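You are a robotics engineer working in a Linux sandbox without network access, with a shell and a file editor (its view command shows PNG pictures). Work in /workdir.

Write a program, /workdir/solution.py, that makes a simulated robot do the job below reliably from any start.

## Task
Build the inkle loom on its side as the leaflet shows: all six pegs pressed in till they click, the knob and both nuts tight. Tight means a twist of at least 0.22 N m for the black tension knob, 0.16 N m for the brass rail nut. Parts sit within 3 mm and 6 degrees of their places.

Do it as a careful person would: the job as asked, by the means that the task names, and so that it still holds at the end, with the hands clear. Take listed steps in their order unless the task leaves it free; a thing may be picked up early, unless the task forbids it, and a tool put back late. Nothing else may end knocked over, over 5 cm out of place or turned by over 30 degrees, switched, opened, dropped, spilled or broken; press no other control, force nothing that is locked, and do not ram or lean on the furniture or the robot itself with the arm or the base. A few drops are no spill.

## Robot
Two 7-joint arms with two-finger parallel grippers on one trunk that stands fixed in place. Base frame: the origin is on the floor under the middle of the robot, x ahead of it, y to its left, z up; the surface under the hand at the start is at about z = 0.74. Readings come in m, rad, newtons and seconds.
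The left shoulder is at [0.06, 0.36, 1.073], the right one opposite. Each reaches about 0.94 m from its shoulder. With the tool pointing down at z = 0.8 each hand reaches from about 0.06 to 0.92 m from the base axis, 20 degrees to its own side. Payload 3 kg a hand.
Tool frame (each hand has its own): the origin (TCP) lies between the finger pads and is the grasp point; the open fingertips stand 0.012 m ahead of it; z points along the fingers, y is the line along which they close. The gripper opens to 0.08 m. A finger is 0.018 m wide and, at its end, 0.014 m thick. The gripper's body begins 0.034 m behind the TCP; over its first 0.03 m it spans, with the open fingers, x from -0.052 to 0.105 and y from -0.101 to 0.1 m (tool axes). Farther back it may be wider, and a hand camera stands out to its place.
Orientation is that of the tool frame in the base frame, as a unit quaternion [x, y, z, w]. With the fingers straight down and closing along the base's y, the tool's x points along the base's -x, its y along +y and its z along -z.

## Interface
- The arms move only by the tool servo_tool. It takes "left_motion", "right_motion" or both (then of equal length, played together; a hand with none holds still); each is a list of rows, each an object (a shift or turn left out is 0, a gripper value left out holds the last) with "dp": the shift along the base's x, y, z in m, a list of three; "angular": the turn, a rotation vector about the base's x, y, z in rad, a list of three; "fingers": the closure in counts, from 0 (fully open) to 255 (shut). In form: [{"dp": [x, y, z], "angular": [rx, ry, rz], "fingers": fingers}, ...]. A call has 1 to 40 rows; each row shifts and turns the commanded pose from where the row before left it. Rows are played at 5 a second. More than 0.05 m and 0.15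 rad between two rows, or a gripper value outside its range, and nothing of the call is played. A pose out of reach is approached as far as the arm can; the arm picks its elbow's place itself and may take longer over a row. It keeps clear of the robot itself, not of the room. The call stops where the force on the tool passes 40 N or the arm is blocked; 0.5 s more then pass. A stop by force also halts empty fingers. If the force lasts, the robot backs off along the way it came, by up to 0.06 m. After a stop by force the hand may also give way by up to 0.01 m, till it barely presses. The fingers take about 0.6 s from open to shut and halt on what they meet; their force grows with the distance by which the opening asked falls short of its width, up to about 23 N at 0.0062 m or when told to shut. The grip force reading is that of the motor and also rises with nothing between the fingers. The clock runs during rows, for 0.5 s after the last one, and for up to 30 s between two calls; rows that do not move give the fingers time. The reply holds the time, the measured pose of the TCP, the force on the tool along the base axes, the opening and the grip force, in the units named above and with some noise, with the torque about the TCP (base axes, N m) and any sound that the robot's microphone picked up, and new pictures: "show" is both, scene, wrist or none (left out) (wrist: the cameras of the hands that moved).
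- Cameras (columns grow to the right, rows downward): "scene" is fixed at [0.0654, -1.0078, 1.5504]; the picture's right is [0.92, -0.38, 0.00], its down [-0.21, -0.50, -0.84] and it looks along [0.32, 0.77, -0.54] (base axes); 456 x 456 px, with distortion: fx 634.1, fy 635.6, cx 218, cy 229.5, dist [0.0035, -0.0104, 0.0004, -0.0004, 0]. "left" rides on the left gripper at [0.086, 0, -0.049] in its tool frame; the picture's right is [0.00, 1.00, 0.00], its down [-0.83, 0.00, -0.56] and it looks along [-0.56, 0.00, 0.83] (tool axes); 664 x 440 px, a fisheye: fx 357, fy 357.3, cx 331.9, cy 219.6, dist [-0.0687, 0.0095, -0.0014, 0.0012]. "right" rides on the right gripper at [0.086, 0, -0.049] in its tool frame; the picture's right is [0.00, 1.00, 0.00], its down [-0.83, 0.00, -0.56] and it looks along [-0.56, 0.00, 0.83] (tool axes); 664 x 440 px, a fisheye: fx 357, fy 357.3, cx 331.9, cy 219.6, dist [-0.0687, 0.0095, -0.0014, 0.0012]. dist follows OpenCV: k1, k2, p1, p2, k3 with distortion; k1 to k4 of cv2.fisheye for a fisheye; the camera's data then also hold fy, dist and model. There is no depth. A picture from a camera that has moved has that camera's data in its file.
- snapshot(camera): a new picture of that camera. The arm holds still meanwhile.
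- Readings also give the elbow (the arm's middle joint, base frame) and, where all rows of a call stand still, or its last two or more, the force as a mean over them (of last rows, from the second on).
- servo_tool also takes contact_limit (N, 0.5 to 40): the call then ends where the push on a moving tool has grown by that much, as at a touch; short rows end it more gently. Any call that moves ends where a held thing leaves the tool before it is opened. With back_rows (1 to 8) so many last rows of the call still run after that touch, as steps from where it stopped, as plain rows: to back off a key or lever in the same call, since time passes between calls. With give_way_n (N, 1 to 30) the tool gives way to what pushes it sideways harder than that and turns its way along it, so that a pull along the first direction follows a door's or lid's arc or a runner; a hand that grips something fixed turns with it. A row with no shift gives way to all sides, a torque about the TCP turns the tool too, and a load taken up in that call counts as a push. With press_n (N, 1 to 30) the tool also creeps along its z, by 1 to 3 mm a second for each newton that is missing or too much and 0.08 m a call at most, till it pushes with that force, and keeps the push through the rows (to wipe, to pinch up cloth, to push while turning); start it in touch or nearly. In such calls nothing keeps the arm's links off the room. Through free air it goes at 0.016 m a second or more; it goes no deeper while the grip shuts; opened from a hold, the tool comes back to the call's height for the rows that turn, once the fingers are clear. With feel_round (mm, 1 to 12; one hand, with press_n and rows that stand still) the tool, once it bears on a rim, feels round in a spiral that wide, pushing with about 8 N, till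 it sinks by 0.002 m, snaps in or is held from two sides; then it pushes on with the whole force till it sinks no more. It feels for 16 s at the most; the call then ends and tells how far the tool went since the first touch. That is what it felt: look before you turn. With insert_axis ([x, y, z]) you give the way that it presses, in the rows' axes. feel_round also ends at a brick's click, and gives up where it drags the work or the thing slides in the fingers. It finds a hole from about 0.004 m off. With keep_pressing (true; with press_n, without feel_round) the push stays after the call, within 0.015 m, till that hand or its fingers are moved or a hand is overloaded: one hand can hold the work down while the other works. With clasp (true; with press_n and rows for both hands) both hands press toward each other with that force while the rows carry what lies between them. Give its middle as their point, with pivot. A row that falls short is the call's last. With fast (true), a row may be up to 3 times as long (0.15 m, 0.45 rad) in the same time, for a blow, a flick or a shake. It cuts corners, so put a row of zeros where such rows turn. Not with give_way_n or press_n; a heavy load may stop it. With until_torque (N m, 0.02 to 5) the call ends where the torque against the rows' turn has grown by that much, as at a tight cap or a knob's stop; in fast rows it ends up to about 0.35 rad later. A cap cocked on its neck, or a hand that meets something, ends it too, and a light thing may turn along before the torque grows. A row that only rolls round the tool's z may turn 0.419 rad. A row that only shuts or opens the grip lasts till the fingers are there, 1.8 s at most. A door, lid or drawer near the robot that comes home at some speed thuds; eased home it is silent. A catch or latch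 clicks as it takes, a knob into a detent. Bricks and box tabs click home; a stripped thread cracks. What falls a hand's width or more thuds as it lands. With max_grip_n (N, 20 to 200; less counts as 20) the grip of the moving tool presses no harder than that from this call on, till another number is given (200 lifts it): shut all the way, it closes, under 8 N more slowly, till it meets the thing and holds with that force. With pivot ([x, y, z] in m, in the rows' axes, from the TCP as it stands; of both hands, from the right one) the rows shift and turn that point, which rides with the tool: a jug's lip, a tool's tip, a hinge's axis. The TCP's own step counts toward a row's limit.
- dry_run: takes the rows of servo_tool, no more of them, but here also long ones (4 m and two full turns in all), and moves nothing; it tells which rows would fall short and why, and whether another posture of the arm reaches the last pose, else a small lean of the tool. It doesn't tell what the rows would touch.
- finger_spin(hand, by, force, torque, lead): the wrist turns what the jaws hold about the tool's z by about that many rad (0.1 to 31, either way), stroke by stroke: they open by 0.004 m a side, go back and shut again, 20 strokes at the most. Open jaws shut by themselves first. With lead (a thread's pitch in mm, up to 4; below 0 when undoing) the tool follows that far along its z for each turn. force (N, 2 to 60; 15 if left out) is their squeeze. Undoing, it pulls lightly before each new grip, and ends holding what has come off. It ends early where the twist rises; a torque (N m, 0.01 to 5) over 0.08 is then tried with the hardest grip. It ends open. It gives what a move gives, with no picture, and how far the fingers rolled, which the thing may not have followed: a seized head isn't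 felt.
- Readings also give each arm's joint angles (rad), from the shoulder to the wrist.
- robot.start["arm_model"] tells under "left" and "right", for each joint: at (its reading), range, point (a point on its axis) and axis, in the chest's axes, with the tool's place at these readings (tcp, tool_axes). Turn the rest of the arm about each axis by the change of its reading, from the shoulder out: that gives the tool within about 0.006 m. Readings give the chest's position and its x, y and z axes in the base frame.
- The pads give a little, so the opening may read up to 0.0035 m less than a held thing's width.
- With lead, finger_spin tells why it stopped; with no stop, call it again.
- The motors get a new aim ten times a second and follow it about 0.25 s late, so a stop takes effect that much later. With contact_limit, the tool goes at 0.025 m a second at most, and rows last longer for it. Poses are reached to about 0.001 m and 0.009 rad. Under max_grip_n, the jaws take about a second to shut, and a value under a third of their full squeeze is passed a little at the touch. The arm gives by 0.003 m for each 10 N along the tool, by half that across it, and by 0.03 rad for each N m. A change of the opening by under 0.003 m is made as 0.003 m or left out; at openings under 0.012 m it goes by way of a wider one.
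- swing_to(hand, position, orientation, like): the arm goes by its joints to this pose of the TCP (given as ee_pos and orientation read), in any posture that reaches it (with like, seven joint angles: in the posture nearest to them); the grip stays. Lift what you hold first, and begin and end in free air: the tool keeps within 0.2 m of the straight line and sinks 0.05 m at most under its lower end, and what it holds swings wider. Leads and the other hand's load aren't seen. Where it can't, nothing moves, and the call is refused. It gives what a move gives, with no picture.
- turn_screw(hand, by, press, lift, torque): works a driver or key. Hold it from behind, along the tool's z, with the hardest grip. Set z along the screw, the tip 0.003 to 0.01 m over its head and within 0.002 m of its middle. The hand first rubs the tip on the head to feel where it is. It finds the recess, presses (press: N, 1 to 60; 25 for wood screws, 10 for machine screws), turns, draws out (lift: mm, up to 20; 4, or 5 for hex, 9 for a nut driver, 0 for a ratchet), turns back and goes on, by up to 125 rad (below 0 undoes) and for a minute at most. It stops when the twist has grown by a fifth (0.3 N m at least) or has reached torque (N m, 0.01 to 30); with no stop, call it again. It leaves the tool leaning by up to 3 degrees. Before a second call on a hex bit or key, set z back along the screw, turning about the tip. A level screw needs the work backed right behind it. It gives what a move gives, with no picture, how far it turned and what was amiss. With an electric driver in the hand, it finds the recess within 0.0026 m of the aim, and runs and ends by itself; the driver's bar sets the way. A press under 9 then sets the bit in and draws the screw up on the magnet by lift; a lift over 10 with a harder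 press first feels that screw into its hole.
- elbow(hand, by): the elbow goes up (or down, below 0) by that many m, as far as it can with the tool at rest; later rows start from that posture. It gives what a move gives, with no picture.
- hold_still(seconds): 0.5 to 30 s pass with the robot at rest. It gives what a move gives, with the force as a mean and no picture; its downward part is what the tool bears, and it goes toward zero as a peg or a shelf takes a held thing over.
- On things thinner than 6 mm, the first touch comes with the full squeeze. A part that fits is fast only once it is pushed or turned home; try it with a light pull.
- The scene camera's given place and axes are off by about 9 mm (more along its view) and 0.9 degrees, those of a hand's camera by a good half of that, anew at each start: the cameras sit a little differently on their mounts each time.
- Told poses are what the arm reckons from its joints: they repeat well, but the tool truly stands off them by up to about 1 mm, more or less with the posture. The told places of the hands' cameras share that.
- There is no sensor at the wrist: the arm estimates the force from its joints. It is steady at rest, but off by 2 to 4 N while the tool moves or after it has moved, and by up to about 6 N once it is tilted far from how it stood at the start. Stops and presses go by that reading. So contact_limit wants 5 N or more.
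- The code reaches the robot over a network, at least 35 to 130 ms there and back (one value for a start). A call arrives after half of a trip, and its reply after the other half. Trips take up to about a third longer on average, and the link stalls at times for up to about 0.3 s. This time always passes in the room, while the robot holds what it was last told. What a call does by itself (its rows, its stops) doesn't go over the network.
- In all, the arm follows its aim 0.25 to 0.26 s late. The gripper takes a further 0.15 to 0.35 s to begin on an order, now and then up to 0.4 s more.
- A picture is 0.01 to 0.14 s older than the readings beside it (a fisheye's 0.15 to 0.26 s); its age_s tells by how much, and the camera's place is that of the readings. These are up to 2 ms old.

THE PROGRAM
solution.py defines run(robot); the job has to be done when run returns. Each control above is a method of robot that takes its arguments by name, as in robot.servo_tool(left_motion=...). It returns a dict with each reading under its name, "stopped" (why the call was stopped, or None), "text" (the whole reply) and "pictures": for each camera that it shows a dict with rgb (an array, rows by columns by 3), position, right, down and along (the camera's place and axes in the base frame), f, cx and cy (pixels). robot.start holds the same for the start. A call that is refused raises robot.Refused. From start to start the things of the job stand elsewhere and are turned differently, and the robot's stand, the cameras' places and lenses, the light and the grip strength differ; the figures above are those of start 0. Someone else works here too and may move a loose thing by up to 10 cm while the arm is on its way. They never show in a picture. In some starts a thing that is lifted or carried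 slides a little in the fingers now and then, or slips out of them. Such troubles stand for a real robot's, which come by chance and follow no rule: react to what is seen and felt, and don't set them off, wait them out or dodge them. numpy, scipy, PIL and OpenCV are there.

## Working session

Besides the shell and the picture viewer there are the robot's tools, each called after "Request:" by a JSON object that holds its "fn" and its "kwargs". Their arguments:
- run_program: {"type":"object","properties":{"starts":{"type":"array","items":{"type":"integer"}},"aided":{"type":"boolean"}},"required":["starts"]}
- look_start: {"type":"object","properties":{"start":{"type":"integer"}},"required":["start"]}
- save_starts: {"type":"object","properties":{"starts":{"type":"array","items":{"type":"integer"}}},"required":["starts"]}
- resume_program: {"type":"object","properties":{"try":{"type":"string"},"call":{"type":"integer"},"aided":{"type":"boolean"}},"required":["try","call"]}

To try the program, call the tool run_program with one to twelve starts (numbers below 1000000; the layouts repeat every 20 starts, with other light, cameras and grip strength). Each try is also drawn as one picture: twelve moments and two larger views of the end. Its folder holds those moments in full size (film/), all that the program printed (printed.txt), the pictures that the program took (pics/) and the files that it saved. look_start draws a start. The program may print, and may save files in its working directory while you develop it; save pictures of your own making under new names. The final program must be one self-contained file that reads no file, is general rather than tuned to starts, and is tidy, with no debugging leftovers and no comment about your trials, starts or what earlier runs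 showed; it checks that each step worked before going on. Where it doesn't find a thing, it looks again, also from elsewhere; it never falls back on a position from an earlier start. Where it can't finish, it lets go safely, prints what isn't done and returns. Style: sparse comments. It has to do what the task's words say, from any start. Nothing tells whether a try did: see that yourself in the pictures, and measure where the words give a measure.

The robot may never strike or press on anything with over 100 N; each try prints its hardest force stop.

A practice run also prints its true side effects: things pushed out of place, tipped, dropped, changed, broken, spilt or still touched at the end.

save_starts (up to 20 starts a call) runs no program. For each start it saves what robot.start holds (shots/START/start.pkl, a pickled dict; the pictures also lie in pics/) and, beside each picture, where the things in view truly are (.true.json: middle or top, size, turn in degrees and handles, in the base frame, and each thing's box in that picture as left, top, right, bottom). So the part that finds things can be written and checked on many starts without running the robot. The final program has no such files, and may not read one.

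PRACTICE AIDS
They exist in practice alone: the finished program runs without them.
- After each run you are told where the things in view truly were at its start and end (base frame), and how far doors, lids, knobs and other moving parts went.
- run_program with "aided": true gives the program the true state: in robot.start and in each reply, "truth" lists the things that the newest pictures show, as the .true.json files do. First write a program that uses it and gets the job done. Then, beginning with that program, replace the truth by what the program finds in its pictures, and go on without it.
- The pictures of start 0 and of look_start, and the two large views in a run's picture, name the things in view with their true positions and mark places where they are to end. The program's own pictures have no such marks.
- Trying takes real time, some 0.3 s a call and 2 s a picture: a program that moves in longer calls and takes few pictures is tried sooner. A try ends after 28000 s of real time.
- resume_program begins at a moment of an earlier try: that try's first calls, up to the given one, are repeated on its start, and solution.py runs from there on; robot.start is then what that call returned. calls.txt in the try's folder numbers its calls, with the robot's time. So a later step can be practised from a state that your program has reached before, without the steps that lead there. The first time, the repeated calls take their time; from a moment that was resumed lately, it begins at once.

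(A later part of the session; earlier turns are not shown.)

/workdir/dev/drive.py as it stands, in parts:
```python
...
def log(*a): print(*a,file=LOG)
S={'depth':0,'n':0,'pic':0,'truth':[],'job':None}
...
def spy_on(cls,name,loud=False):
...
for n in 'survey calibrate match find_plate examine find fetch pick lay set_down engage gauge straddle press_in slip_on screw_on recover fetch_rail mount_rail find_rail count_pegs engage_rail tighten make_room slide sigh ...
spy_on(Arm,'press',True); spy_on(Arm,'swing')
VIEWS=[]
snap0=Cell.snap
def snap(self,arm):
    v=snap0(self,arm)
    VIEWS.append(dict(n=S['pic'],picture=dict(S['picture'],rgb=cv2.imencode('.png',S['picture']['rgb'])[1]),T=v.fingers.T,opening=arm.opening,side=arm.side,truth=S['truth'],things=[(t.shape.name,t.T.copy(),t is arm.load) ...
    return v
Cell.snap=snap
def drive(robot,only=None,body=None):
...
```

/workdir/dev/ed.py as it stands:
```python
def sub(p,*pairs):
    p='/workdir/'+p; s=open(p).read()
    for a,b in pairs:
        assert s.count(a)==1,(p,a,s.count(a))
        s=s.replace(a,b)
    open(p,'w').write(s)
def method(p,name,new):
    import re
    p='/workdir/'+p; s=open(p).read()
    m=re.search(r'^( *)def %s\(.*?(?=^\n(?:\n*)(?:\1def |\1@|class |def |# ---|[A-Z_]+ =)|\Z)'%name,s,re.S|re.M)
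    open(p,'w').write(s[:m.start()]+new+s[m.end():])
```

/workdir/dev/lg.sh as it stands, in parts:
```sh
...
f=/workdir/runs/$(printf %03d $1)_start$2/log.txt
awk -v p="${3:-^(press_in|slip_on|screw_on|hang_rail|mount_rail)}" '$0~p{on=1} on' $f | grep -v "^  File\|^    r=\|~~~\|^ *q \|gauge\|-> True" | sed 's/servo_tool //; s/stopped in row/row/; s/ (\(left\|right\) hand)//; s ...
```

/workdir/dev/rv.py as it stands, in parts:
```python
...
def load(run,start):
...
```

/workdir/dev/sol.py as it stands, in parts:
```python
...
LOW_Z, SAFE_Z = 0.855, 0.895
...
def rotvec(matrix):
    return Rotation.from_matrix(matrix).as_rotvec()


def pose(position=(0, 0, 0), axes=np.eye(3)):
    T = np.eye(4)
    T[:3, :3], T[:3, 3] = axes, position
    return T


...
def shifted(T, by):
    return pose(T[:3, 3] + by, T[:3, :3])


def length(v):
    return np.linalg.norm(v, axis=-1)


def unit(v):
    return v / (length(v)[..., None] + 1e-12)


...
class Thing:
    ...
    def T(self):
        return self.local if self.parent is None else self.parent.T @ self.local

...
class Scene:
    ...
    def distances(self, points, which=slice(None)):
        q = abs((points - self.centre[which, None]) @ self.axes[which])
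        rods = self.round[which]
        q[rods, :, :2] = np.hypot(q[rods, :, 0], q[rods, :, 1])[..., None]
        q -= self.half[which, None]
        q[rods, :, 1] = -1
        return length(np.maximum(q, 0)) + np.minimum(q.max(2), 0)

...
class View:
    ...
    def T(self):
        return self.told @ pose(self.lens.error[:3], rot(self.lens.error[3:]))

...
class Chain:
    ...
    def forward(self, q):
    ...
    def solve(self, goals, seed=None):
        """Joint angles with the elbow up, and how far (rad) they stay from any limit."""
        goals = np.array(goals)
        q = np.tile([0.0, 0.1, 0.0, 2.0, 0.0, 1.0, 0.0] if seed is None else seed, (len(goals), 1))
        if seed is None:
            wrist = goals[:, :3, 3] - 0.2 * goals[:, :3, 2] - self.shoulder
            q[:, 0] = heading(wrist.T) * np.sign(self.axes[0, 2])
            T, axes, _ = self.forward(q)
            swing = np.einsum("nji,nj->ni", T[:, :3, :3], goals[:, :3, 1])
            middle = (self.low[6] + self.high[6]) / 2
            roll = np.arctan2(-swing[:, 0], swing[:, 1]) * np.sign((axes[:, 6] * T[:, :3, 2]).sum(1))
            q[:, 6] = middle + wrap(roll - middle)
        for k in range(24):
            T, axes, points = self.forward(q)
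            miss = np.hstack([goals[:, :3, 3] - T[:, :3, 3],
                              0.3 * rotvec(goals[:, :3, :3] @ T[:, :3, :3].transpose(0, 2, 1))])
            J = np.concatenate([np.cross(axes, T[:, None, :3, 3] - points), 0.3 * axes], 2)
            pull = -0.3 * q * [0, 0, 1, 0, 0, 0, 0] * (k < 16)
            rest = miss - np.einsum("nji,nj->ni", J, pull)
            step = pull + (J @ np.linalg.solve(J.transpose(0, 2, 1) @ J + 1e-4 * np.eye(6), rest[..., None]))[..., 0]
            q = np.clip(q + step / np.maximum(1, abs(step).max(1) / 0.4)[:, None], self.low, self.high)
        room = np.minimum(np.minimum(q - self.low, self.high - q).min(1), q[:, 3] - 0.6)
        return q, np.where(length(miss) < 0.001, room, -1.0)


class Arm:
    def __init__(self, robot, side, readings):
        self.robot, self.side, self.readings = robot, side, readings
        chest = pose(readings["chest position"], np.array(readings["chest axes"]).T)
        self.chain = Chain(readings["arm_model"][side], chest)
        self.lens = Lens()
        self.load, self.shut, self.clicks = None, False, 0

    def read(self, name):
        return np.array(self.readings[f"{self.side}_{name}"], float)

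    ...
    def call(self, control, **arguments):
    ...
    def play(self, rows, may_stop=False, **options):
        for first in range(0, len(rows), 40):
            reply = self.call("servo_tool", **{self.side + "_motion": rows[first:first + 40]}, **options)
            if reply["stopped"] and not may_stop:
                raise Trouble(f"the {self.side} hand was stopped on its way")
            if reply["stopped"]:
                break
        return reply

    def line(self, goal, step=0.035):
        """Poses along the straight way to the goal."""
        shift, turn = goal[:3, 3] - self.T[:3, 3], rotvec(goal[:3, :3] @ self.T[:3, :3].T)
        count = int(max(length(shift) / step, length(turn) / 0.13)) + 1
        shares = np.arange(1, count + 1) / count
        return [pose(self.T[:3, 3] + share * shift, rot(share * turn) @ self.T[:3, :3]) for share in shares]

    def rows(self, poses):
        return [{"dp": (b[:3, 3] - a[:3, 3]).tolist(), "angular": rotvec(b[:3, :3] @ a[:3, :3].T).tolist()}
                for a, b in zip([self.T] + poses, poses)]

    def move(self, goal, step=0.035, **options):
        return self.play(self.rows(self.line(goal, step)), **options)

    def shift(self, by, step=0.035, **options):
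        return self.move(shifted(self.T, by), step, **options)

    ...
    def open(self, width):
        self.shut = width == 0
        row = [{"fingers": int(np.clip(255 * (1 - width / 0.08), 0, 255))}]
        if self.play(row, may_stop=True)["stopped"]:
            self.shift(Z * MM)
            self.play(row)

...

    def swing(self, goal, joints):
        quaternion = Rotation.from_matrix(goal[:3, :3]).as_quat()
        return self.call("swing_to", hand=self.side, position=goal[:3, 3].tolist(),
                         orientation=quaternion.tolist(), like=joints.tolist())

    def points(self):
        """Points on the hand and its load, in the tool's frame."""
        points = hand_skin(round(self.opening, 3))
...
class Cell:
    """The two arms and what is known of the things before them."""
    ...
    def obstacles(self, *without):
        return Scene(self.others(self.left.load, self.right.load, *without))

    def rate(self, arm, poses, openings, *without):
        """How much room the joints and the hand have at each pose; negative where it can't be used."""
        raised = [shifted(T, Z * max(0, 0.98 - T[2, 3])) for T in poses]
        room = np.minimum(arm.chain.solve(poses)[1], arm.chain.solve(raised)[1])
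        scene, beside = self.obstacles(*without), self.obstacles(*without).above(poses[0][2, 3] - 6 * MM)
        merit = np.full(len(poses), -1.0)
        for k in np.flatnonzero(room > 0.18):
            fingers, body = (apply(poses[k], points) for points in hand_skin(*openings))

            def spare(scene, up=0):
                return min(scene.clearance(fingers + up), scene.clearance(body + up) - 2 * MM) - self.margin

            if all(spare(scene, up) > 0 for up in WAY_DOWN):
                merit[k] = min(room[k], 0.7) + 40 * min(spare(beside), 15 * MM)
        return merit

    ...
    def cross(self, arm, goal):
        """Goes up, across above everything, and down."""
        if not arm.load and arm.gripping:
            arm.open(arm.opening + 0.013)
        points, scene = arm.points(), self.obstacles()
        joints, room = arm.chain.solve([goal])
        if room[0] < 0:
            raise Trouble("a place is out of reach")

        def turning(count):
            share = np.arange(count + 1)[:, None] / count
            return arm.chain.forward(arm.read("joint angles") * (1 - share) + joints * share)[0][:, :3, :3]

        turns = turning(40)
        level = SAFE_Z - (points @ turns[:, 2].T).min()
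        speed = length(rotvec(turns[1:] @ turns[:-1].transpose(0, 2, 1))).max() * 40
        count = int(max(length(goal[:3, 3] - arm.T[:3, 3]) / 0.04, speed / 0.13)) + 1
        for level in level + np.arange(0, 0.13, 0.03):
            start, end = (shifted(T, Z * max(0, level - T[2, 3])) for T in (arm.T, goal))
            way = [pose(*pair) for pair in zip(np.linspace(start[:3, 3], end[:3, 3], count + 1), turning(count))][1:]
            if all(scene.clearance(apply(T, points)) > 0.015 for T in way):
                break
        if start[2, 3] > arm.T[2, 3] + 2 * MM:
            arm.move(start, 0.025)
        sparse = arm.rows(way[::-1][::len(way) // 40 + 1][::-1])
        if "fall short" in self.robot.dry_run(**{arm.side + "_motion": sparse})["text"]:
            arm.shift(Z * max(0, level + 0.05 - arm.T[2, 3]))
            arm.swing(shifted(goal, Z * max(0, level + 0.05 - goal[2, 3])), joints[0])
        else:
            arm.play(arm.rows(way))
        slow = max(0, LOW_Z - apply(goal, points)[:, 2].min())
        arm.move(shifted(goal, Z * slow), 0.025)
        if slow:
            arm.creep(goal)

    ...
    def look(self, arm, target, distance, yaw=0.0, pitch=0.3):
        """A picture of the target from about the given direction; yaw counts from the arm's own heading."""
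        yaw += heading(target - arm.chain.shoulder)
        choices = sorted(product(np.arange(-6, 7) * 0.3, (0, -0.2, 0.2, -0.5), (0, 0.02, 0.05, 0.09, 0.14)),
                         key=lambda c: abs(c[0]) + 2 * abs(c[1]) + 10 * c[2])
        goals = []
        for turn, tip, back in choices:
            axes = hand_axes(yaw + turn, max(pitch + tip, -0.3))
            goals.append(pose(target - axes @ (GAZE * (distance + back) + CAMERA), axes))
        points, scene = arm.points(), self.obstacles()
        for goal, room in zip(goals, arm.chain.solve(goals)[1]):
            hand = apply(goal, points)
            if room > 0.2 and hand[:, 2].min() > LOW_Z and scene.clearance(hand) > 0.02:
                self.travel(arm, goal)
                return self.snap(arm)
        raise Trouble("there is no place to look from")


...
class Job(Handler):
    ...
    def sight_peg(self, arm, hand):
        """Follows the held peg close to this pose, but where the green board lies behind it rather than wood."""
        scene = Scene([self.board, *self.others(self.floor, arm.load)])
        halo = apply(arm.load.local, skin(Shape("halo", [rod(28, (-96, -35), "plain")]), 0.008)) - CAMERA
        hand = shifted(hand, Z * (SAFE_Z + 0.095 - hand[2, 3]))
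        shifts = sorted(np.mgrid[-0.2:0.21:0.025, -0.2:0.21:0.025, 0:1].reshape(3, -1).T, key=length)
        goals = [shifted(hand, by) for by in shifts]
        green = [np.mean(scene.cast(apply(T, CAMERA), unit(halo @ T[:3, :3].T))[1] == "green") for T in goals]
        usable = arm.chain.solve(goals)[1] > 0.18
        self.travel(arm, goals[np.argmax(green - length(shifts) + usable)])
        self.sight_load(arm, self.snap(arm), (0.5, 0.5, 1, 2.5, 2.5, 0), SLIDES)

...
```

```bash
cd /workdir; sh() { sed -n "$2" runs/032_start$1/log.txt | grep -v "^ *q \|-> True" | sed 's/servo_tool //; s/  */ /2g; s/stopped in //' | cut -c1-150; }; sh 113 262,290p; echo ......; n=$(grep -n "does not find its seat" runs/032_start113/log.txt | cut -d: -f1); sh 113 "$((n-62)),$((n-30))p"; python3 - <<'EOF'
import sys,pickle; sys.path.insert(0,'dev')
from sol import *
s=pickle.load(open('shots/0/start.pkl','rb'))
for side in ('left','right'): print(np.round(s['arm_model'][side]['axis'],2).tolist())
EOF
```

```text
    recognise knob q0.49 [ 633.7 -271.5 761.6] err[-0.3 0.5 0.6] tilt 0.0/0
    recognise nut q0.66 [ 530.9 -344. 761.3] err[-0.1 1. 0.3] tilt 0.0/0
    recognise nut q0.46 [ 641.8 -417.9 753.3] err[-0.8 -1.9 -1.5] tilt 22.7/90
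  pick knob right yaw1.05 pitch0.00 lean-0.00 local[0. 0. 4.] m0.02 [#576 p61 t659]
   fit knob q0.52 moved [-0. 0.2 0.1] turn [-0. 0. 0.] err[-0.3 0.7 0.6] tilt 0.0/0 p63
    #602 right [ 634. -271.6 766. ] F [0.4, -0.9, -2.0] Tz 0.04 w 0.0367 
 engage right (-125, 113) [#603 p63 t693]
   DRY right hand would fall short: row 19, 20, 21 (row 19: joint 1 at its end (1 is at the shoulder); short by 0.007 m and 0.035 rad; another posture
  swing [#606 p63 t696]
recover knob (-125, 113) [#606 p63 t696]
 find_plate frame [#606 p63 t696]
   #608 right [ 600.5 -221. 998.4] F [0.3, 1.1, -1.9] Tz 0.14 w 0.0 row 4 (right hand): the held thing left the tool heard: thud
  TROUBLE the knob slipped out of the fingers [#608 p63]
recover knob (-125, 113) [#608 p63 t697]
 find_plate frame [#608 p63 t697]
  match frame [#613 p64 t702]
   fit frame q0.66 moved [0.3 1.4 0.2] turn [-0. -0. -1.9] err[ 0.3 0.5 -0.3] tilt 0.0/0 p64
screw_on knob (-125, 113) [#613 p64 t702]
 fetch knob (-125, 113) [#613 p64 t702]
  find knob [#613 p64 t702]
   examine knob [#613 p64 t702]
    recognise knob q0.25 [ 706. -195.5 751.6] err[-2. 0.5 -0.4] tilt 180.0/154
    recognise knob q0.00 [ 591.2 -202.2 737.3] err[-117.4 -5.2 -20.5] tilt 23.8/154
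    -> False
   recognise knob q0.57 [ 709.7 -194.3 748.6] err[ 2.7 1.7 -3.6] tilt 158.9/154
......
screw_on nut (160, 0) [#1111 p129 t1642]
 fetch nut (160, 0) [#1111 p129 t1642]
  find nut [#1111 p129 t1642]
   examine nut [#1111 p129 t1642]
    recognise nut q0.49 [ 642.8 -418.3 751.9] err[ 0.8 -1.3 -3.1] tilt 0.0/90
  pick nut right yaw1.31 pitch0.00 lean0.00 local[0. 0. 4.] m0.01 [#1122 p131 t1655]
   fit nut q0.33 moved [ 0.2 0.7 -0.5] turn [ 0. 0. -0.] err[ 1. -0.6 -3.7] tilt 0.0/90 p133
    #1151 right [ 643.5 -417.4 755.8] F [1.4, -0.4, -1.9] Tz 0.21 w 0.0241 
 engage right (160, 0) [#1152 p133 t1687]
  fit_best nut q0.31 moved [0. 0.2 0.3] turn [2.4 0.2] err[ 0.4 -0.4 -3.2] tilt 2.4/90 p134
  fit frame q0.84 moved [ 0.3 -0.2 0.2] turn [ 0. -0. 0.1] err[ 0.2 1. -0.4] tilt 0.0/0 p134
   #1166 right [ 475.9 -169.3 888.9] F [1.2, 0.3, 0.4] Tz 0.12 w 0.0239 row 5 (right hand): touch
   #1167 right [ 475.8 -169.3 888.9] F [1.2, 1.0, 0.4] Tz 0.06 w 0.0239 row 3 (right hand): touch
  fit frame q0.83 moved [-0. -0.1 0.3] turn [ 0. -0. -0.] err[ 0.2 0.9 -0.1] tilt 0.0/0 p135
  fit_best nut q0.33 moved [-0. 0.4 -0.1] turn [ 0.9 -3. ] err[ 1.2 0.3 -3.6] tilt 3.1/90 p135
  fit frame q0.83 moved [-0. -0. 0.1] turn [ 0. 0. -0.] err[ 0.2 0.9 -0. ] tilt 0.0/0 p135
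   #1175 right [ 475.4 -169.6 889. ] F [0.3, -0.7, -0.6] Tz 0.18 w 0.0239 row 4 (right hand): touch
   #1176 right [ 475.4 -169.6 889. ] F [-0.3, 0.4, 0.5] Tz 0.19 w 0.0239 row 3 (right hand): touch
  fit frame q0.81 moved [0.3 0. 0.1] turn [ 0. -0. 0.] err[0.5 0.9 0. ] tilt 0.0/0 p136
  fit frame q0.81 moved [-0. -0. 0.] turn [ 0. -0. -0.] err[0.5 0.9 0. ] tilt 0.0/0 p136
   #1184 right [ 476.9 -168.3 889. ] F [-0.5, -0.8, -2.2] Tz 0.18 w 0.0239 row 4 (right hand): touch
   #1185 right [ 476.9 -168.3 889. ] F [-0.6, -1.2, -2.1] Tz 0.18 w 0.0239 row 3 (right hand): touch
  fit frame q0.82 moved [-0.1 -0.1 -0.1] turn [ 0. 0. -0.] err[ 0.4 0.8 -0.1] tilt 0.0/0 p137
  fit frame q0.82 moved [ 0. 0. -0.] turn [0. 0. 0.] err[ 0.4 0.8 -0.1] tilt 0.0/0 p137
   #1192 right [ 475.6 -170.8 889. ] F [1.3, -1.1, -1.4] Tz 0.22 w 0.0239 row 4 (right hand): touch
   #1193 right [ 475.5 -170.8 889. ] F [0.2, -0.5, -0.3] Tz 0.19 w 0.0239 row 3 (right hand): touch
  fit frame q0.83 moved [-0.1 -0. -0.1] turn [ 0. 0. -0.] err[ 0.3 0.7 -0.2] tilt 0.0/0 p138
  fit frame q0.83 moved [ 0. 0. -0.] turn [0. 0. 0.] err[ 0.3 0.7 -0.2] tilt 0.0/0 p138
   #1198 right [ 473.8 -169.5 888.7] F [0.2, 0.0, -0.9] Tz 0.17 w 0.0239 row 4 (right hand): touch
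   #1199 right [ 473.7 -169.5 888.7] F [-0.1, -0.6, -0.7] Tz 0.21 w 0.0239 row 3 (right hand): touch
[[0.0, 0.0, -1.0], [0.15, 0.99, 0.0], [-0.1, 0.01, -1.0], [0.24, 0.97, -0.01], [-0.86, 0.21, 0.47], [0.24, 0.97, 0.0], [0.0, -0.0, 1.0]]
[[0.0, 0.0, 1.0], [-0.13, 0.99, 0.0], [-0.22, -0.03, 0.98], [-0.25, 0.97, -0.03], [0.86, 0.21, -0.47], [-0.24, 0.97, -0.0], [0.0, 0.0, -1.0]]
```

```bash
cd /workdir; sh() { sed -n "$2" runs/032_start$1/log.txt | grep -v "^ *q \|-> True" | sed 's/servo_tool //; s/  */ /2g; s/stopped in //' | cut -c1-150; }; n=$(grep -n "^slip_on sleeve" runs/032_start122/log.txt | head -1 | cut -d: -f1); sh 122 "$n,$((n+45))p"; echo; grep -n "recognise sleeve q0.[3-9]" runs/032_start122/log.txt | head -5
```

```text
slip_on sleeve (-125, 113) [#478 p46 t555]
 fetch sleeve (-125, 113) [#478 p46 t555]
  find sleeve [#478 p46 t555]
   examine sleeve [#478 p46 t555]
    recognise sleeve q0.09 [ 402.3 -337.4 793.2] err[ 6.3 -1.4 8.2] tilt 90.0/0
    recognise sleeve q0.09 [ 402.2 -337.4 793.3] err[ 6.2 -1.4 8.3] tilt 90.0/0
    recognise sleeve q0.09 [ 402.4 -337.4 793.2] err[ 6.4 -1.4 8.2] tilt 90.0/0
    recognise knob q0.07 [ 436.5 -360. 755.5] err[-121.5 -67.3 -4.4] tilt 50.5/0
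    recognise nut q0.57 [ 528. -372.4 752.6] err[-0.2 0.6 0.6] tilt 90.0/90
    -> False
   recognise sleeve q0.75 [ 397.6 -336.1 779.5] err[ 1.6 -0.1 -5.5] tilt 0.0/0
   examine sleeve [#499 p49 t590]
    recognise sleeve q0.08 [ 405.8 -338.9 792.8] err[ 9.8 -2.9 7.8] tilt 94.3/0
    recognise sleeve q0.08 [ 405.8 -338.8 792.8] err[ 9.8 -2.8 7.8] tilt 85.6/0
    recognise sleeve q0.08 [ 405.8 -338.9 792.9] err[ 9.8 -2.9 7.9] tilt 94.2/0
    recognise knob q0.07 [ 437.3 -362.8 758.8] err[-120.7 -70.1 -1.1] tilt 49.3/0
    recognise nut q0.59 [ 528. -372.3 752.3] err[-0.1 0.7 0.3] tilt 90.0/90
    -> False
   recognise sleeve q0.74 [ 395.8 -336.1 779.5] err[-0.2 -0.1 -5.5] tilt 0.0/0
   recognise sleeve q0.09 [481.6 13.5 775. ] err[ 85.6 349.5 -10. ] tilt 90.0/0
   recognise sleeve q0.13 [ 209. -416.4 774.9] err[-187. -80.4 -10.1] tilt 90.0/0
   examine sleeve [#516 p52 t614]
    recognise sleeve q0.10 [ 403.4 -336.2 792.4] err[ 7.4 -0.2 7.4] tilt 83.5/0
    recognise sleeve q0.10 [ 403.5 -336.3 792.5] err[ 7.5 -0.3 7.5] tilt 83.6/0
    recognise sleeve q0.10 [ 403.4 -336.2 792.4] err[ 7.4 -0.2 7.4] tilt 83.5/0
    recognise knob q0.07 [ 435.5 -360.9 756.9] err[-122.5 -68.2 -3. ] tilt 50.5/0
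    recognise nut q0.59 [ 528. -372.6 753.2] err[-0.1 0.4 1.2] tilt 90.0/90
    -> False
   examine sleeve [#527 p54 t630]
    recognise sleeve q0.18 [ 220.4 -435.1 776.5] err[-175.6 -99.1 -8.5] tilt 90.0/0
    recognise sleeve q0.17 [ 220.4 -418.4 776.5] err[-175.6 -82.4 -8.5] tilt 90.0/0
    -> False
   recognise sleeve q0.83 [ 400.2 -346.6 773.2] err[ 4.2 -10.6 -11.8] tilt 0.0/0
   recognise sleeve q0.17 [ 226.3 -141.3 777.5] err[-169.7 194.7 -7.5] tilt 93.9/0
   recognise sleeve q0.28 [ 505.1 -553.1 779. ] err[ 109.1 -217.1 -6. ] tilt 90.0/0
   recognise sleeve q0.15 [ 225.4 -481.5 774.8] err[-170.6 -145.5 -10.2] tilt 12.0/0
   examine sleeve [#546 p57 t655]
    recognise sleeve q0.12 [ 402.6 -337. 777. ] err[ 6.6 -1. -8. ] tilt 0.0/0
    recognise sleeve q0.12 [ 402.5 -337. 777. ] err[ 6.5 -1. -8. ] tilt 0.0/0
    recognise sleeve q0.12 [ 402.5 -337. 777. ] err[ 6.5 -1. -8. ] tilt 0.0/0
    recognise knob q0.08 [ 426.6 -365.7 759.8] err[-131.4 -72.8 -0.3] tilt 45.1/0
    recognise nut q0.60 [ 527.9 -372.4 752.7] err[-0.2 0.6 0.7] tilt 90.0/90
    -> False
   examine sleeve [#560 p59 t677]
    recognise sleeve q0.01 [ 509.4 -554.1 779.8] err[ 113.4 -218.1 -5.2] tilt 90.0/0
    -> False

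199:    recognise sleeve q0.71 [ 396.  -335.2  784.7] err[ 0.   0.8 -0.3] tilt 0.0/0
223:   recognise sleeve q0.75 [ 397.6 -336.1  779.5] err[ 1.6 -0.1 -5.5] tilt 0.0/0
231:   recognise sleeve q0.74 [ 395.8 -336.1  779.5] err[-0.2 -0.1 -5.5] tilt 0.0/0
245:   recognise sleeve q0.83 [ 400.2 -346.6  773.2] err[  4.2 -10.6 -11.8] tilt 0.0/0
259:   recognise sleeve q0.84 [ 396.4 -346.1  773.5] err[  0.4 -10.1 -11.5] tilt 0.0/0
```

```bash
cd /workdir; sed -n 601,608p runs/032_start113/calls.txt; cd dev; python3 rv.py raw 32:122:47,48 32:113:130,131; cat > ../solution.py <<'EOF'
import sys; sys.path.insert(0,'/workdir/dev')
from drive import *
import pickle
def run(robot):
    np.set_printoptions(precision=2)
    s=dict(pickle.load(open('/workdir/shots/13/start.pkl','rb'))); s.update(robot.start)
    a=Arm(robot,'right',s); print(a.read('joint angles'),a.read('elbow'),a.T[:3,3]); q=a.chain.solve([a.T])[0][0]; print(q)
    try: r=a.swing(a.T,q); print(r['text'][-200:],a.read('joint angles'))
    except robot.Refused as e: print('refused',e)
EOF
```

```text
601 690.2 s servo_tool
602 691.8 s servo_tool
603 693.4 s servo_tool
604 695.5 s servo_tool
605 695.5 s dry_run
606 696.5 s servo_tool
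607 696.6 s dry_run
608 697.8 s servo_tool
```

View /workdir/dev/a.png

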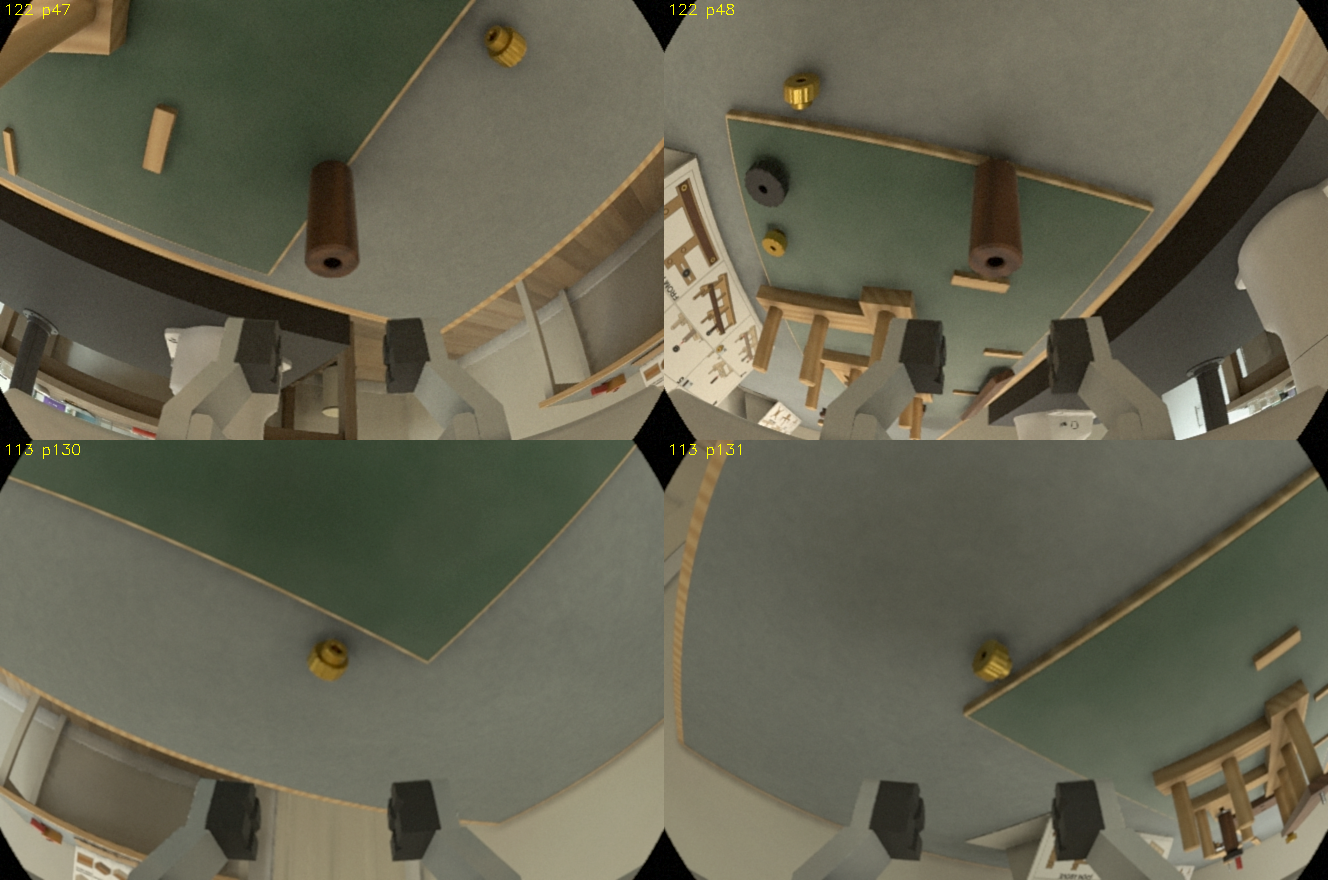

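Request:
{"fn": "resume_program", "kwargs": {"try": "032_start113", "call": 606, "aided": true}}

```text
start 113: the program crashed; ended at 696 s after 0 calls; force stops 0; side effects: lm knob is still touched; picture: runs/034_start113/film.png
truly, at the start (base frame, m): loom frame middle [0.571, -0.023, 0.812], turned -90.0 degrees; steel loom washer middle [0.475, -0.273, 0.758], turned -90.0 degrees; dark tension sleeve middle [0.661, -0.294, 0.785], turned 80.0 degrees; dark side rail middle [0.405, -0.023, 0.763], turned -90.0 degrees; warp peg middle [0.485, 0.302, 0.801], turned -90.0 degrees; warp peg middle [0.485, 0.247, 0.801], turned -90.0 degrees; warp peg middle [0.545, 0.302, 0.801], turned -90.0 degrees; warp peg middle [0.545, 0.247, 0.801], turned -90.0 degrees; warp peg middle [0.605, 0.302, 0.801], turned -90.0 degrees; warp peg middle [0.605, 0.247, 0.801], turned -90.0 degrees; black tension knob middle [0.519, -0.406, 0.753], turned 28.0 degrees; brass rail nut middle [0.642, -0.417, 0.752], turned -174.0 degrees; brass rail nut middle [0.531, -0.345, 0.758], turned -132.0 degrees; warp peg holder middle [0.545, 0.274, 0.759], turned -90.0 degrees; green project board middle [0.535, -0.023, 0.748], turned -90.0 degrees; loom leaflet middle [0.873, 0.058, 0.873], turned -85.0 degrees
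truly, at the end (base frame, m): loom frame middle [0.571, -0.023, 0.812], turned -90.0 degrees; steel loom washer middle [0.613, 0.102, 0.77], turned -89.0 degrees; dark tension sleeve middle [0.612, 0.103, 0.807], turned 80.0 degrees; dark side rail middle [0.405, -0.023, 0.763], turned -90.0 degrees; warp peg middle [0.645, 0.012, 0.803], turned -90.0 degrees; warp peg middle [0.645, -0.153, 0.803], turned -90.0 degrees; warp peg middle [0.582, 0.012, 0.803], turned -109.0 degrees; warp peg middle [0.582, -0.153, 0.803], turned -90.0 degrees; warp peg middle [0.5, 0.012, 0.803], turned -90.0 degrees; warp peg middle [0.5, -0.088, 0.803], turned -105.0 degrees; black tension knob middle [0.634, -0.272, 0.975], turned 4.0 degrees; brass rail nut middle [0.642, -0.417, 0.752], turned -174.0 degrees; brass rail nut middle [0.531, -0.345, 0.758], turned -132.0 degrees; green project board middle [0.535, -0.023, 0.748], turned -90.0 degrees; swift arm middle [0.63, 0.692, 0.748], turned -90.0 degrees; loom leaflet middle [0.873, 0.058, 0.873], turned -85.0 degrees
[ 2.11 -0.63 -1.81  2.01 -0.71  1.08 -0.42] [ 0.23 -0.49  1.32] [ 0.63 -0.27  0.98]
[ 0.15  0.2  -0.    2.06 -0.01  0.89 -0.89]
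Traceback (most recent call last):
  File "solution.py", line 8, in run
    try: r=a.swing(a.T,q); print(r['text'][-200:],a.read('joint angles'))
           ~~~~~~~^^^^^^^
  File "/workdir/dev/drive.py", line 45, in f
    log(' '*S['depth']+name,*[x for x in map(short,a) if x],'[#%d p%d t%d]'%(S['n'],S['pic'],S['job'].left.readings['t'])); S['depth']+=1; was=S.get('loud'); S['loud']=loud or was
                                                                                             ^^^^^^^^^^^^^
AttributeError: 'NoneType' object has no attribute 'left'
```

```bash
cd /workdir; cat > solution.py <<'EOF'
import sys; sys.path.insert(0,'/workdir/dev')
from sol import *
import pickle
def run(robot):
    np.set_printoptions(precision=2,suppress=True)
    s=dict(pickle.load(open('/workdir/shots/13/start.pkl','rb'))); s.update(robot.start)
    a=Arm(robot,'right',s); q=a.chain.solve([a.T])[0][0]
    def sw(T,q):
        try: r=a.swing(T,q); print('ok',r['stopped'],a.read('joint angles'),a.T[:3,3],a.read('elbow'))
        except robot.Refused as e: print('refused',e)
    q0=a.read('joint angles')
    way=a.chain.forward(np.linspace(q0,q,11))[0][:,:3,3]; print(way)
    r=a.call('elbow',hand='right',by=0.1); print(r['text'][-150:],a.read('joint angles'),a.read('elbow'))
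    sw(a.T,q)
EOF
```

```text
(no output)
```

Request:
{"fn": "resume_program", "kwargs": {"try": "032_start113", "call": 606, "aided": true}}

```text
start 113: the program ran to its end; ended at 698 s after 2 calls; force stops 0; side effects: lm knob is still touched; picture: runs/035_start113/film.png
truly, at the start (base frame, m): loom frame middle [0.571, -0.023, 0.812], turned -90.0 degrees; steel loom washer middle [0.475, -0.273, 0.758], turned -90.0 degrees; dark tension sleeve middle [0.661, -0.294, 0.785], turned 80.0 degrees; dark side rail middle [0.405, -0.023, 0.763], turned -90.0 degrees; warp peg middle [0.485, 0.302, 0.801], turned -90.0 degrees; warp peg middle [0.485, 0.247, 0.801], turned -90.0 degrees; warp peg middle [0.545, 0.302, 0.801], turned -90.0 degrees; warp peg middle [0.545, 0.247, 0.801], turned -90.0 degrees; warp peg middle [0.605, 0.302, 0.801], turned -90.0 degrees; warp peg middle [0.605, 0.247, 0.801], turned -90.0 degrees; black tension knob middle [0.519, -0.406, 0.753], turned 28.0 degrees; brass rail nut middle [0.642, -0.417, 0.752], turned -174.0 degrees; brass rail nut middle [0.531, -0.345, 0.758], turned -132.0 degrees; warp peg holder middle [0.545, 0.274, 0.759], turned -90.0 degrees; green project board middle [0.535, -0.023, 0.748], turned -90.0 degrees; loom leaflet middle [0.873, 0.058, 0.873], turned -85.0 degrees
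truly, at the end (base frame, m): loom frame middle [0.571, -0.023, 0.812], turned -90.0 degrees; steel loom washer middle [0.613, 0.102, 0.77], turned -89.0 degrees; dark tension sleeve middle [0.612, 0.103, 0.807], turned 80.0 degrees; dark side rail middle [0.405, -0.023, 0.763], turned -90.0 degrees; warp peg middle [0.645, 0.012, 0.803], turned -90.0 degrees; warp peg middle [0.645, -0.153, 0.803], turned -90.0 degrees; warp peg middle [0.582, 0.012, 0.803], turned -109.0 degrees; warp peg middle [0.582, -0.153, 0.803], turned -90.0 degrees; warp peg middle [0.5, 0.012, 0.803], turned -90.0 degrees; warp peg middle [0.5, -0.088, 0.803], turned -105.0 degrees; black tension knob middle [0.634, -0.272, 0.976], turned 4.0 degrees; brass rail nut middle [0.642, -0.417, 0.752], turned -174.0 degrees; brass rail nut middle [0.531, -0.345, 0.758], turned -132.0 degrees; green project board middle [0.535, -0.023, 0.748], turned -90.0 degrees; swift arm middle [0.63, 0.692, 0.748], turned -90.0 degrees; loom leaflet middle [0.873, 0.058, 0.873], turned -85.0 degrees
[[ 0.63 -0.27  0.98]
 [ 0.64 -0.29  1.05]
 [ 0.64 -0.3   1.11]
 [ 0.63 -0.3   1.15]
 [ 0.63 -0.3   1.17]
 [ 0.63 -0.29  1.17]
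 [ 0.63 -0.28  1.16]
 [ 0.63 -0.27  1.12]
 [ 0.64 -0.27  1.08]
 [ 0.64 -0.27  1.03]
 [ 0.63 -0.27  0.98]]
approached as far as the arm can: row 1
chest position: [-0.0, -0.0001, 1.0731]
chest axes: [[1.0, 0.0, 0.0], [0.0, 1.0, -0.0001], [0.0, 0.0001, 1.0]] [ 2.58 -0.26 -2.4   2.05 -0.23  0.91 -0.74] [ 0.21 -0.39  1.36]
refused it found no way there; nothing moved
```

```bash
cd /workdir; cat > dev/e1.py <<'EOF'
from ed import *
method('src/4_arm.py','swing','''    def swing(self, goal, joints):
        """Goes to the goal by its joints, in stages that are no lower than the goal."""
        postures = np.linspace(self.read("joint angles"), joints, 5)[1:]
        for T, like in zip([*self.chain.forward(postures[:-1])[0], goal], postures):
            self.call("swing_to", hand=self.side, position=raised(T, goal[2, 3])[:3, 3].tolist(),
                      orientation=Rotation.from_matrix(T[:3, :3]).as_quat().tolist(), like=like.tolist())
''')
sub('src/1_base.py',('''def length(v):''','''def raised(T, level):
    return shifted(T, Z * max(0, level - T[2, 3]))


def length(v):'''))
sub('src/4_arm.py',
('''        return q, np.where(length(miss) < 0.001, room, -1.0)
''','''        return q, np.where(length(miss) < 0.001, room, -1.0)

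    def forearm(self, q):
        """The middles of balls that cover the wrist and the forearm, which bulges toward the other arm."""
        _, axes, points = self.forward(q)
        wrist, back = points[:, 5], unit(points[:, 3] - points[:, 5])
        bulge = -0.07 * np.sign(self.shoulder[1]) * axes[:, 5]
        return np.array([wrist, wrist + 0.2 * back, *[wrist + bulge + way * back for way in (0, 0.07, 0.14)]])
'''),
('''        self.load, self.shut, self.clicks = None, False, 0
''','''        self.load, self.shut, self.clicks = None, False, 0
        self.aim, self.snags = self.T, []
'''),
('''            if reply["stopped"] and not may_stop:
''','''            if reply["stopped"] and not may_stop:
                self.snags.append(self.aim)
'''),
('''    def line(self, goal, step=0.035):''','''    def snagged(self, T):
        """Whether it was stopped more than once on the way to much the same pose."""
        return sum(length((T - snag)[:2, 3]) < 0.04 and length(rotvec(T[:3, :3] @ snag[:3, :3].T)) < 0.2
                   for snag in self.snags) > 1

    def line(self, goal, step=0.035):'''))
sub('src/5_cell.py',
('''    def rate(self, arm, poses, openings, *without):
        """How much room the joints and the hand have at each pose; negative where it can't be used."""
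        raised = [shifted(T, Z * max(0, 0.98 - T[2, 3])) for T in poses]
        room = np.minimum(arm.chain.solve(poses)[1], arm.chain.solve(raised)[1])
''','''    def room(self, arm, poses):
        """How far the joints stay from their limits at each pose; negative where the arm can't go."""
        joints, room = arm.chain.solve(poses)
        balls = arm.chain.forearm(joints)
        gaps = self.obstacles().distances(balls.reshape(-1, 3)).reshape(-1, len(poses)).min(0)
        return np.where((gaps < 0.07) | [arm.snagged(T) for T in poses], -1, room)

    def rate(self, arm, poses, openings, *without):
        """How much room the joints and the hand have at each pose; negative where it can't be used."""
        room = np.minimum(self.room(arm, poses), arm.chain.solve([raised(T, 0.98) for T in poses])[1])
'''),
('''        points, scene = arm.points(), self.obstacles()
        joints, room = arm.chain.solve([goal])
''','''        points, scene, arm.aim = arm.points(), self.obstacles(), goal
        joints, room = arm.chain.solve([goal])
'''),
("start, end = (shifted(T, Z * max(0, level - T[2, 3])) for T in (arm.T, goal))","start, end = raised(arm.T, level), raised(goal, level)"),
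('''        if "fall short" in self.robot.dry_run(**{arm.side + "_motion": sparse})["text"]:
            arm.shift(Z * max(0, level + 0.05 - arm.T[2, 3]))
            arm.swing(shifted(goal, Z * max(0, level + 0.05 - goal[2, 3])), joints[0])
        else:
            arm.play(arm.rows(way))
''','''        straight = "fall short" not in self.robot.dry_run(**{arm.side + "_motion": sparse})["text"]
        if straight:
            arm.play(arm.rows(way))
        # With the upper arm upright, the shoulder's joints may wind up against each other.
        if not straight or abs(arm.read("joint angles") - joints).max() > 1.3:
            arm.move(raised(arm.T, level + 0.05))
            arm.swing(raised(goal, level + 0.05), arm.chain.solve([raised(goal, level + 0.05)], joints[0])[0][0])
'''),
("for goal, room in zip(goals, arm.chain.solve(goals)[1]):","for goal, room in zip(goals, self.room(arm, goals)):"))
sub('src/7_job.py',("usable = arm.chain.solve(goals)[1] > 0.18","usable = self.room(arm, goals) > 0.18"),
("hand = shifted(hand, Z * (SAFE_Z + 0.095 - hand[2, 3]))","hand = raised(hand, SAFE_Z + 0.095)"))
sub('dev/drive.py',("spy_on(Arm,'swing')","""spy_on(Arm,'swing')
cross0=Cell.cross
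def cross(self,arm,goal):
    cross0(self,arm,goal); q=arm.read('joint angles'); d=q-arm.chain.solve([arm.T])[0][0]
    gap=self.obstacles().distances(arm.chain.forearm(q[None])[:,0]).min()
    if abs(d).max()>0.6 or gap<0.085: log(' '*S['depth']+'posture',arm.side,q,'off',d,'gap %.3f'%gap)
Cell.cross=cross"""))
EOF
cd dev; python3 e1.py; cd ..; ./build.sh; cat > solution.py <<'EOF'
import sys; sys.path.insert(0,'/workdir/dev')
from sol import *
import pickle
def run(robot):
    np.set_printoptions(precision=2,suppress=True)
    s=dict(pickle.load(open('/workdir/shots/13/start.pkl','rb'))); s.update(robot.start)
    a=Arm(robot,'right',s); g=shifted(a.T,[0,0.37,0]); q=a.chain.solve([g])[0][0]
    c=a.call
    def call(*x,**k):
        r=c(*x,**k); print(r['stopped'],a.read('joint angles'),a.T[:3,3],a.read('elbow'),r['t']); return r
    a.call=call
    try: a.swing(g,q)
    except robot.Refused as e: print('refused',e)
EOF
```

```text
(no output)
```

Request:
{"fn": "resume_program", "kwargs": {"try": "032_start113", "call": 606, "aided": true}}

```text
start 113: the program ran to its end; ended at 703 s after 4 calls; force stops 0; side effects: lm knob is still touched; picture: runs/036_start113/film.png
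truly, at the start (base frame, m): loom frame middle [0.571, -0.023, 0.812], turned -90.0 degrees; steel loom washer middle [0.475, -0.273, 0.758], turned -90.0 degrees; dark tension sleeve middle [0.661, -0.294, 0.785], turned 80.0 degrees; dark side rail middle [0.405, -0.023, 0.763], turned -90.0 degrees; warp peg middle [0.485, 0.302, 0.801], turned -90.0 degrees; warp peg middle [0.485, 0.247, 0.801], turned -90.0 degrees; warp peg middle [0.545, 0.302, 0.801], turned -90.0 degrees; warp peg middle [0.545, 0.247, 0.801], turned -90.0 degrees; warp peg middle [0.605, 0.302, 0.801], turned -90.0 degrees; warp peg middle [0.605, 0.247, 0.801], turned -90.0 degrees; black tension knob middle [0.519, -0.406, 0.753], turned 28.0 degrees; brass rail nut middle [0.642, -0.417, 0.752], turned -174.0 degrees; brass rail nut middle [0.531, -0.345, 0.758], turned -132.0 degrees; warp peg holder middle [0.545, 0.274, 0.759], turned -90.0 degrees; green project board middle [0.535, -0.023, 0.748], turned -90.0 degrees; loom leaflet middle [0.873, 0.058, 0.873], turned -85.0 degrees
truly, at the end (base frame, m): loom frame middle [0.571, -0.023, 0.812], turned -90.0 degrees; steel loom washer middle [0.613, 0.102, 0.77], turned -89.0 degrees; dark tension sleeve middle [0.612, 0.103, 0.807], turned 80.0 degrees; dark side rail middle [0.405, -0.023, 0.763], turned -90.0 degrees; warp peg middle [0.645, 0.012, 0.803], turned -90.0 degrees; warp peg middle [0.645, -0.153, 0.803], turned -90.0 degrees; warp peg middle [0.582, 0.012, 0.803], turned -109.0 degrees; warp peg middle [0.582, -0.153, 0.803], turned -90.0 degrees; warp peg middle [0.5, 0.012, 0.803], turned -90.0 degrees; warp peg middle [0.5, -0.088, 0.803], turned -105.0 degrees; black tension knob middle [0.634, 0.098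, 0.976], turned 5.0 degrees; brass rail nut middle [0.642, -0.417, 0.752], turned -174.0 degrees; brass rail nut middle [0.531, -0.345, 0.758], turned -132.0 degrees; loom leaflet middle [0.873, 0.058, 0.873], turned -85.0 degrees; green project board middle [0.535, -0.023, 0.748], turned -90.0 degrees; warp peg holder middle [0.545, 0.274, 0.759], turned -90.0 degrees
None [ 1.74 -0.29 -1.36  1.83 -0.51  1.09 -0.42] [ 0.66 -0.24  1.21] [ 0.15 -0.42  1.38] 698.0
None [ 1.43  0.02 -0.94  1.66 -0.36  1.11 -0.39] [ 0.64 -0.11  1.28] [ 0.13 -0.32  1.39] 699.6
None [ 1.01  0.35 -0.43  1.48 -0.19  1.15 -0.38] [0.64 0.02 1.16] [ 0.18 -0.23  1.34] 701.7
None [ 0.66  0.68  0.02  1.3  -0.02  1.17 -0.37] [0.63 0.1  0.98] [ 0.27 -0.2   1.27] 703.4
```

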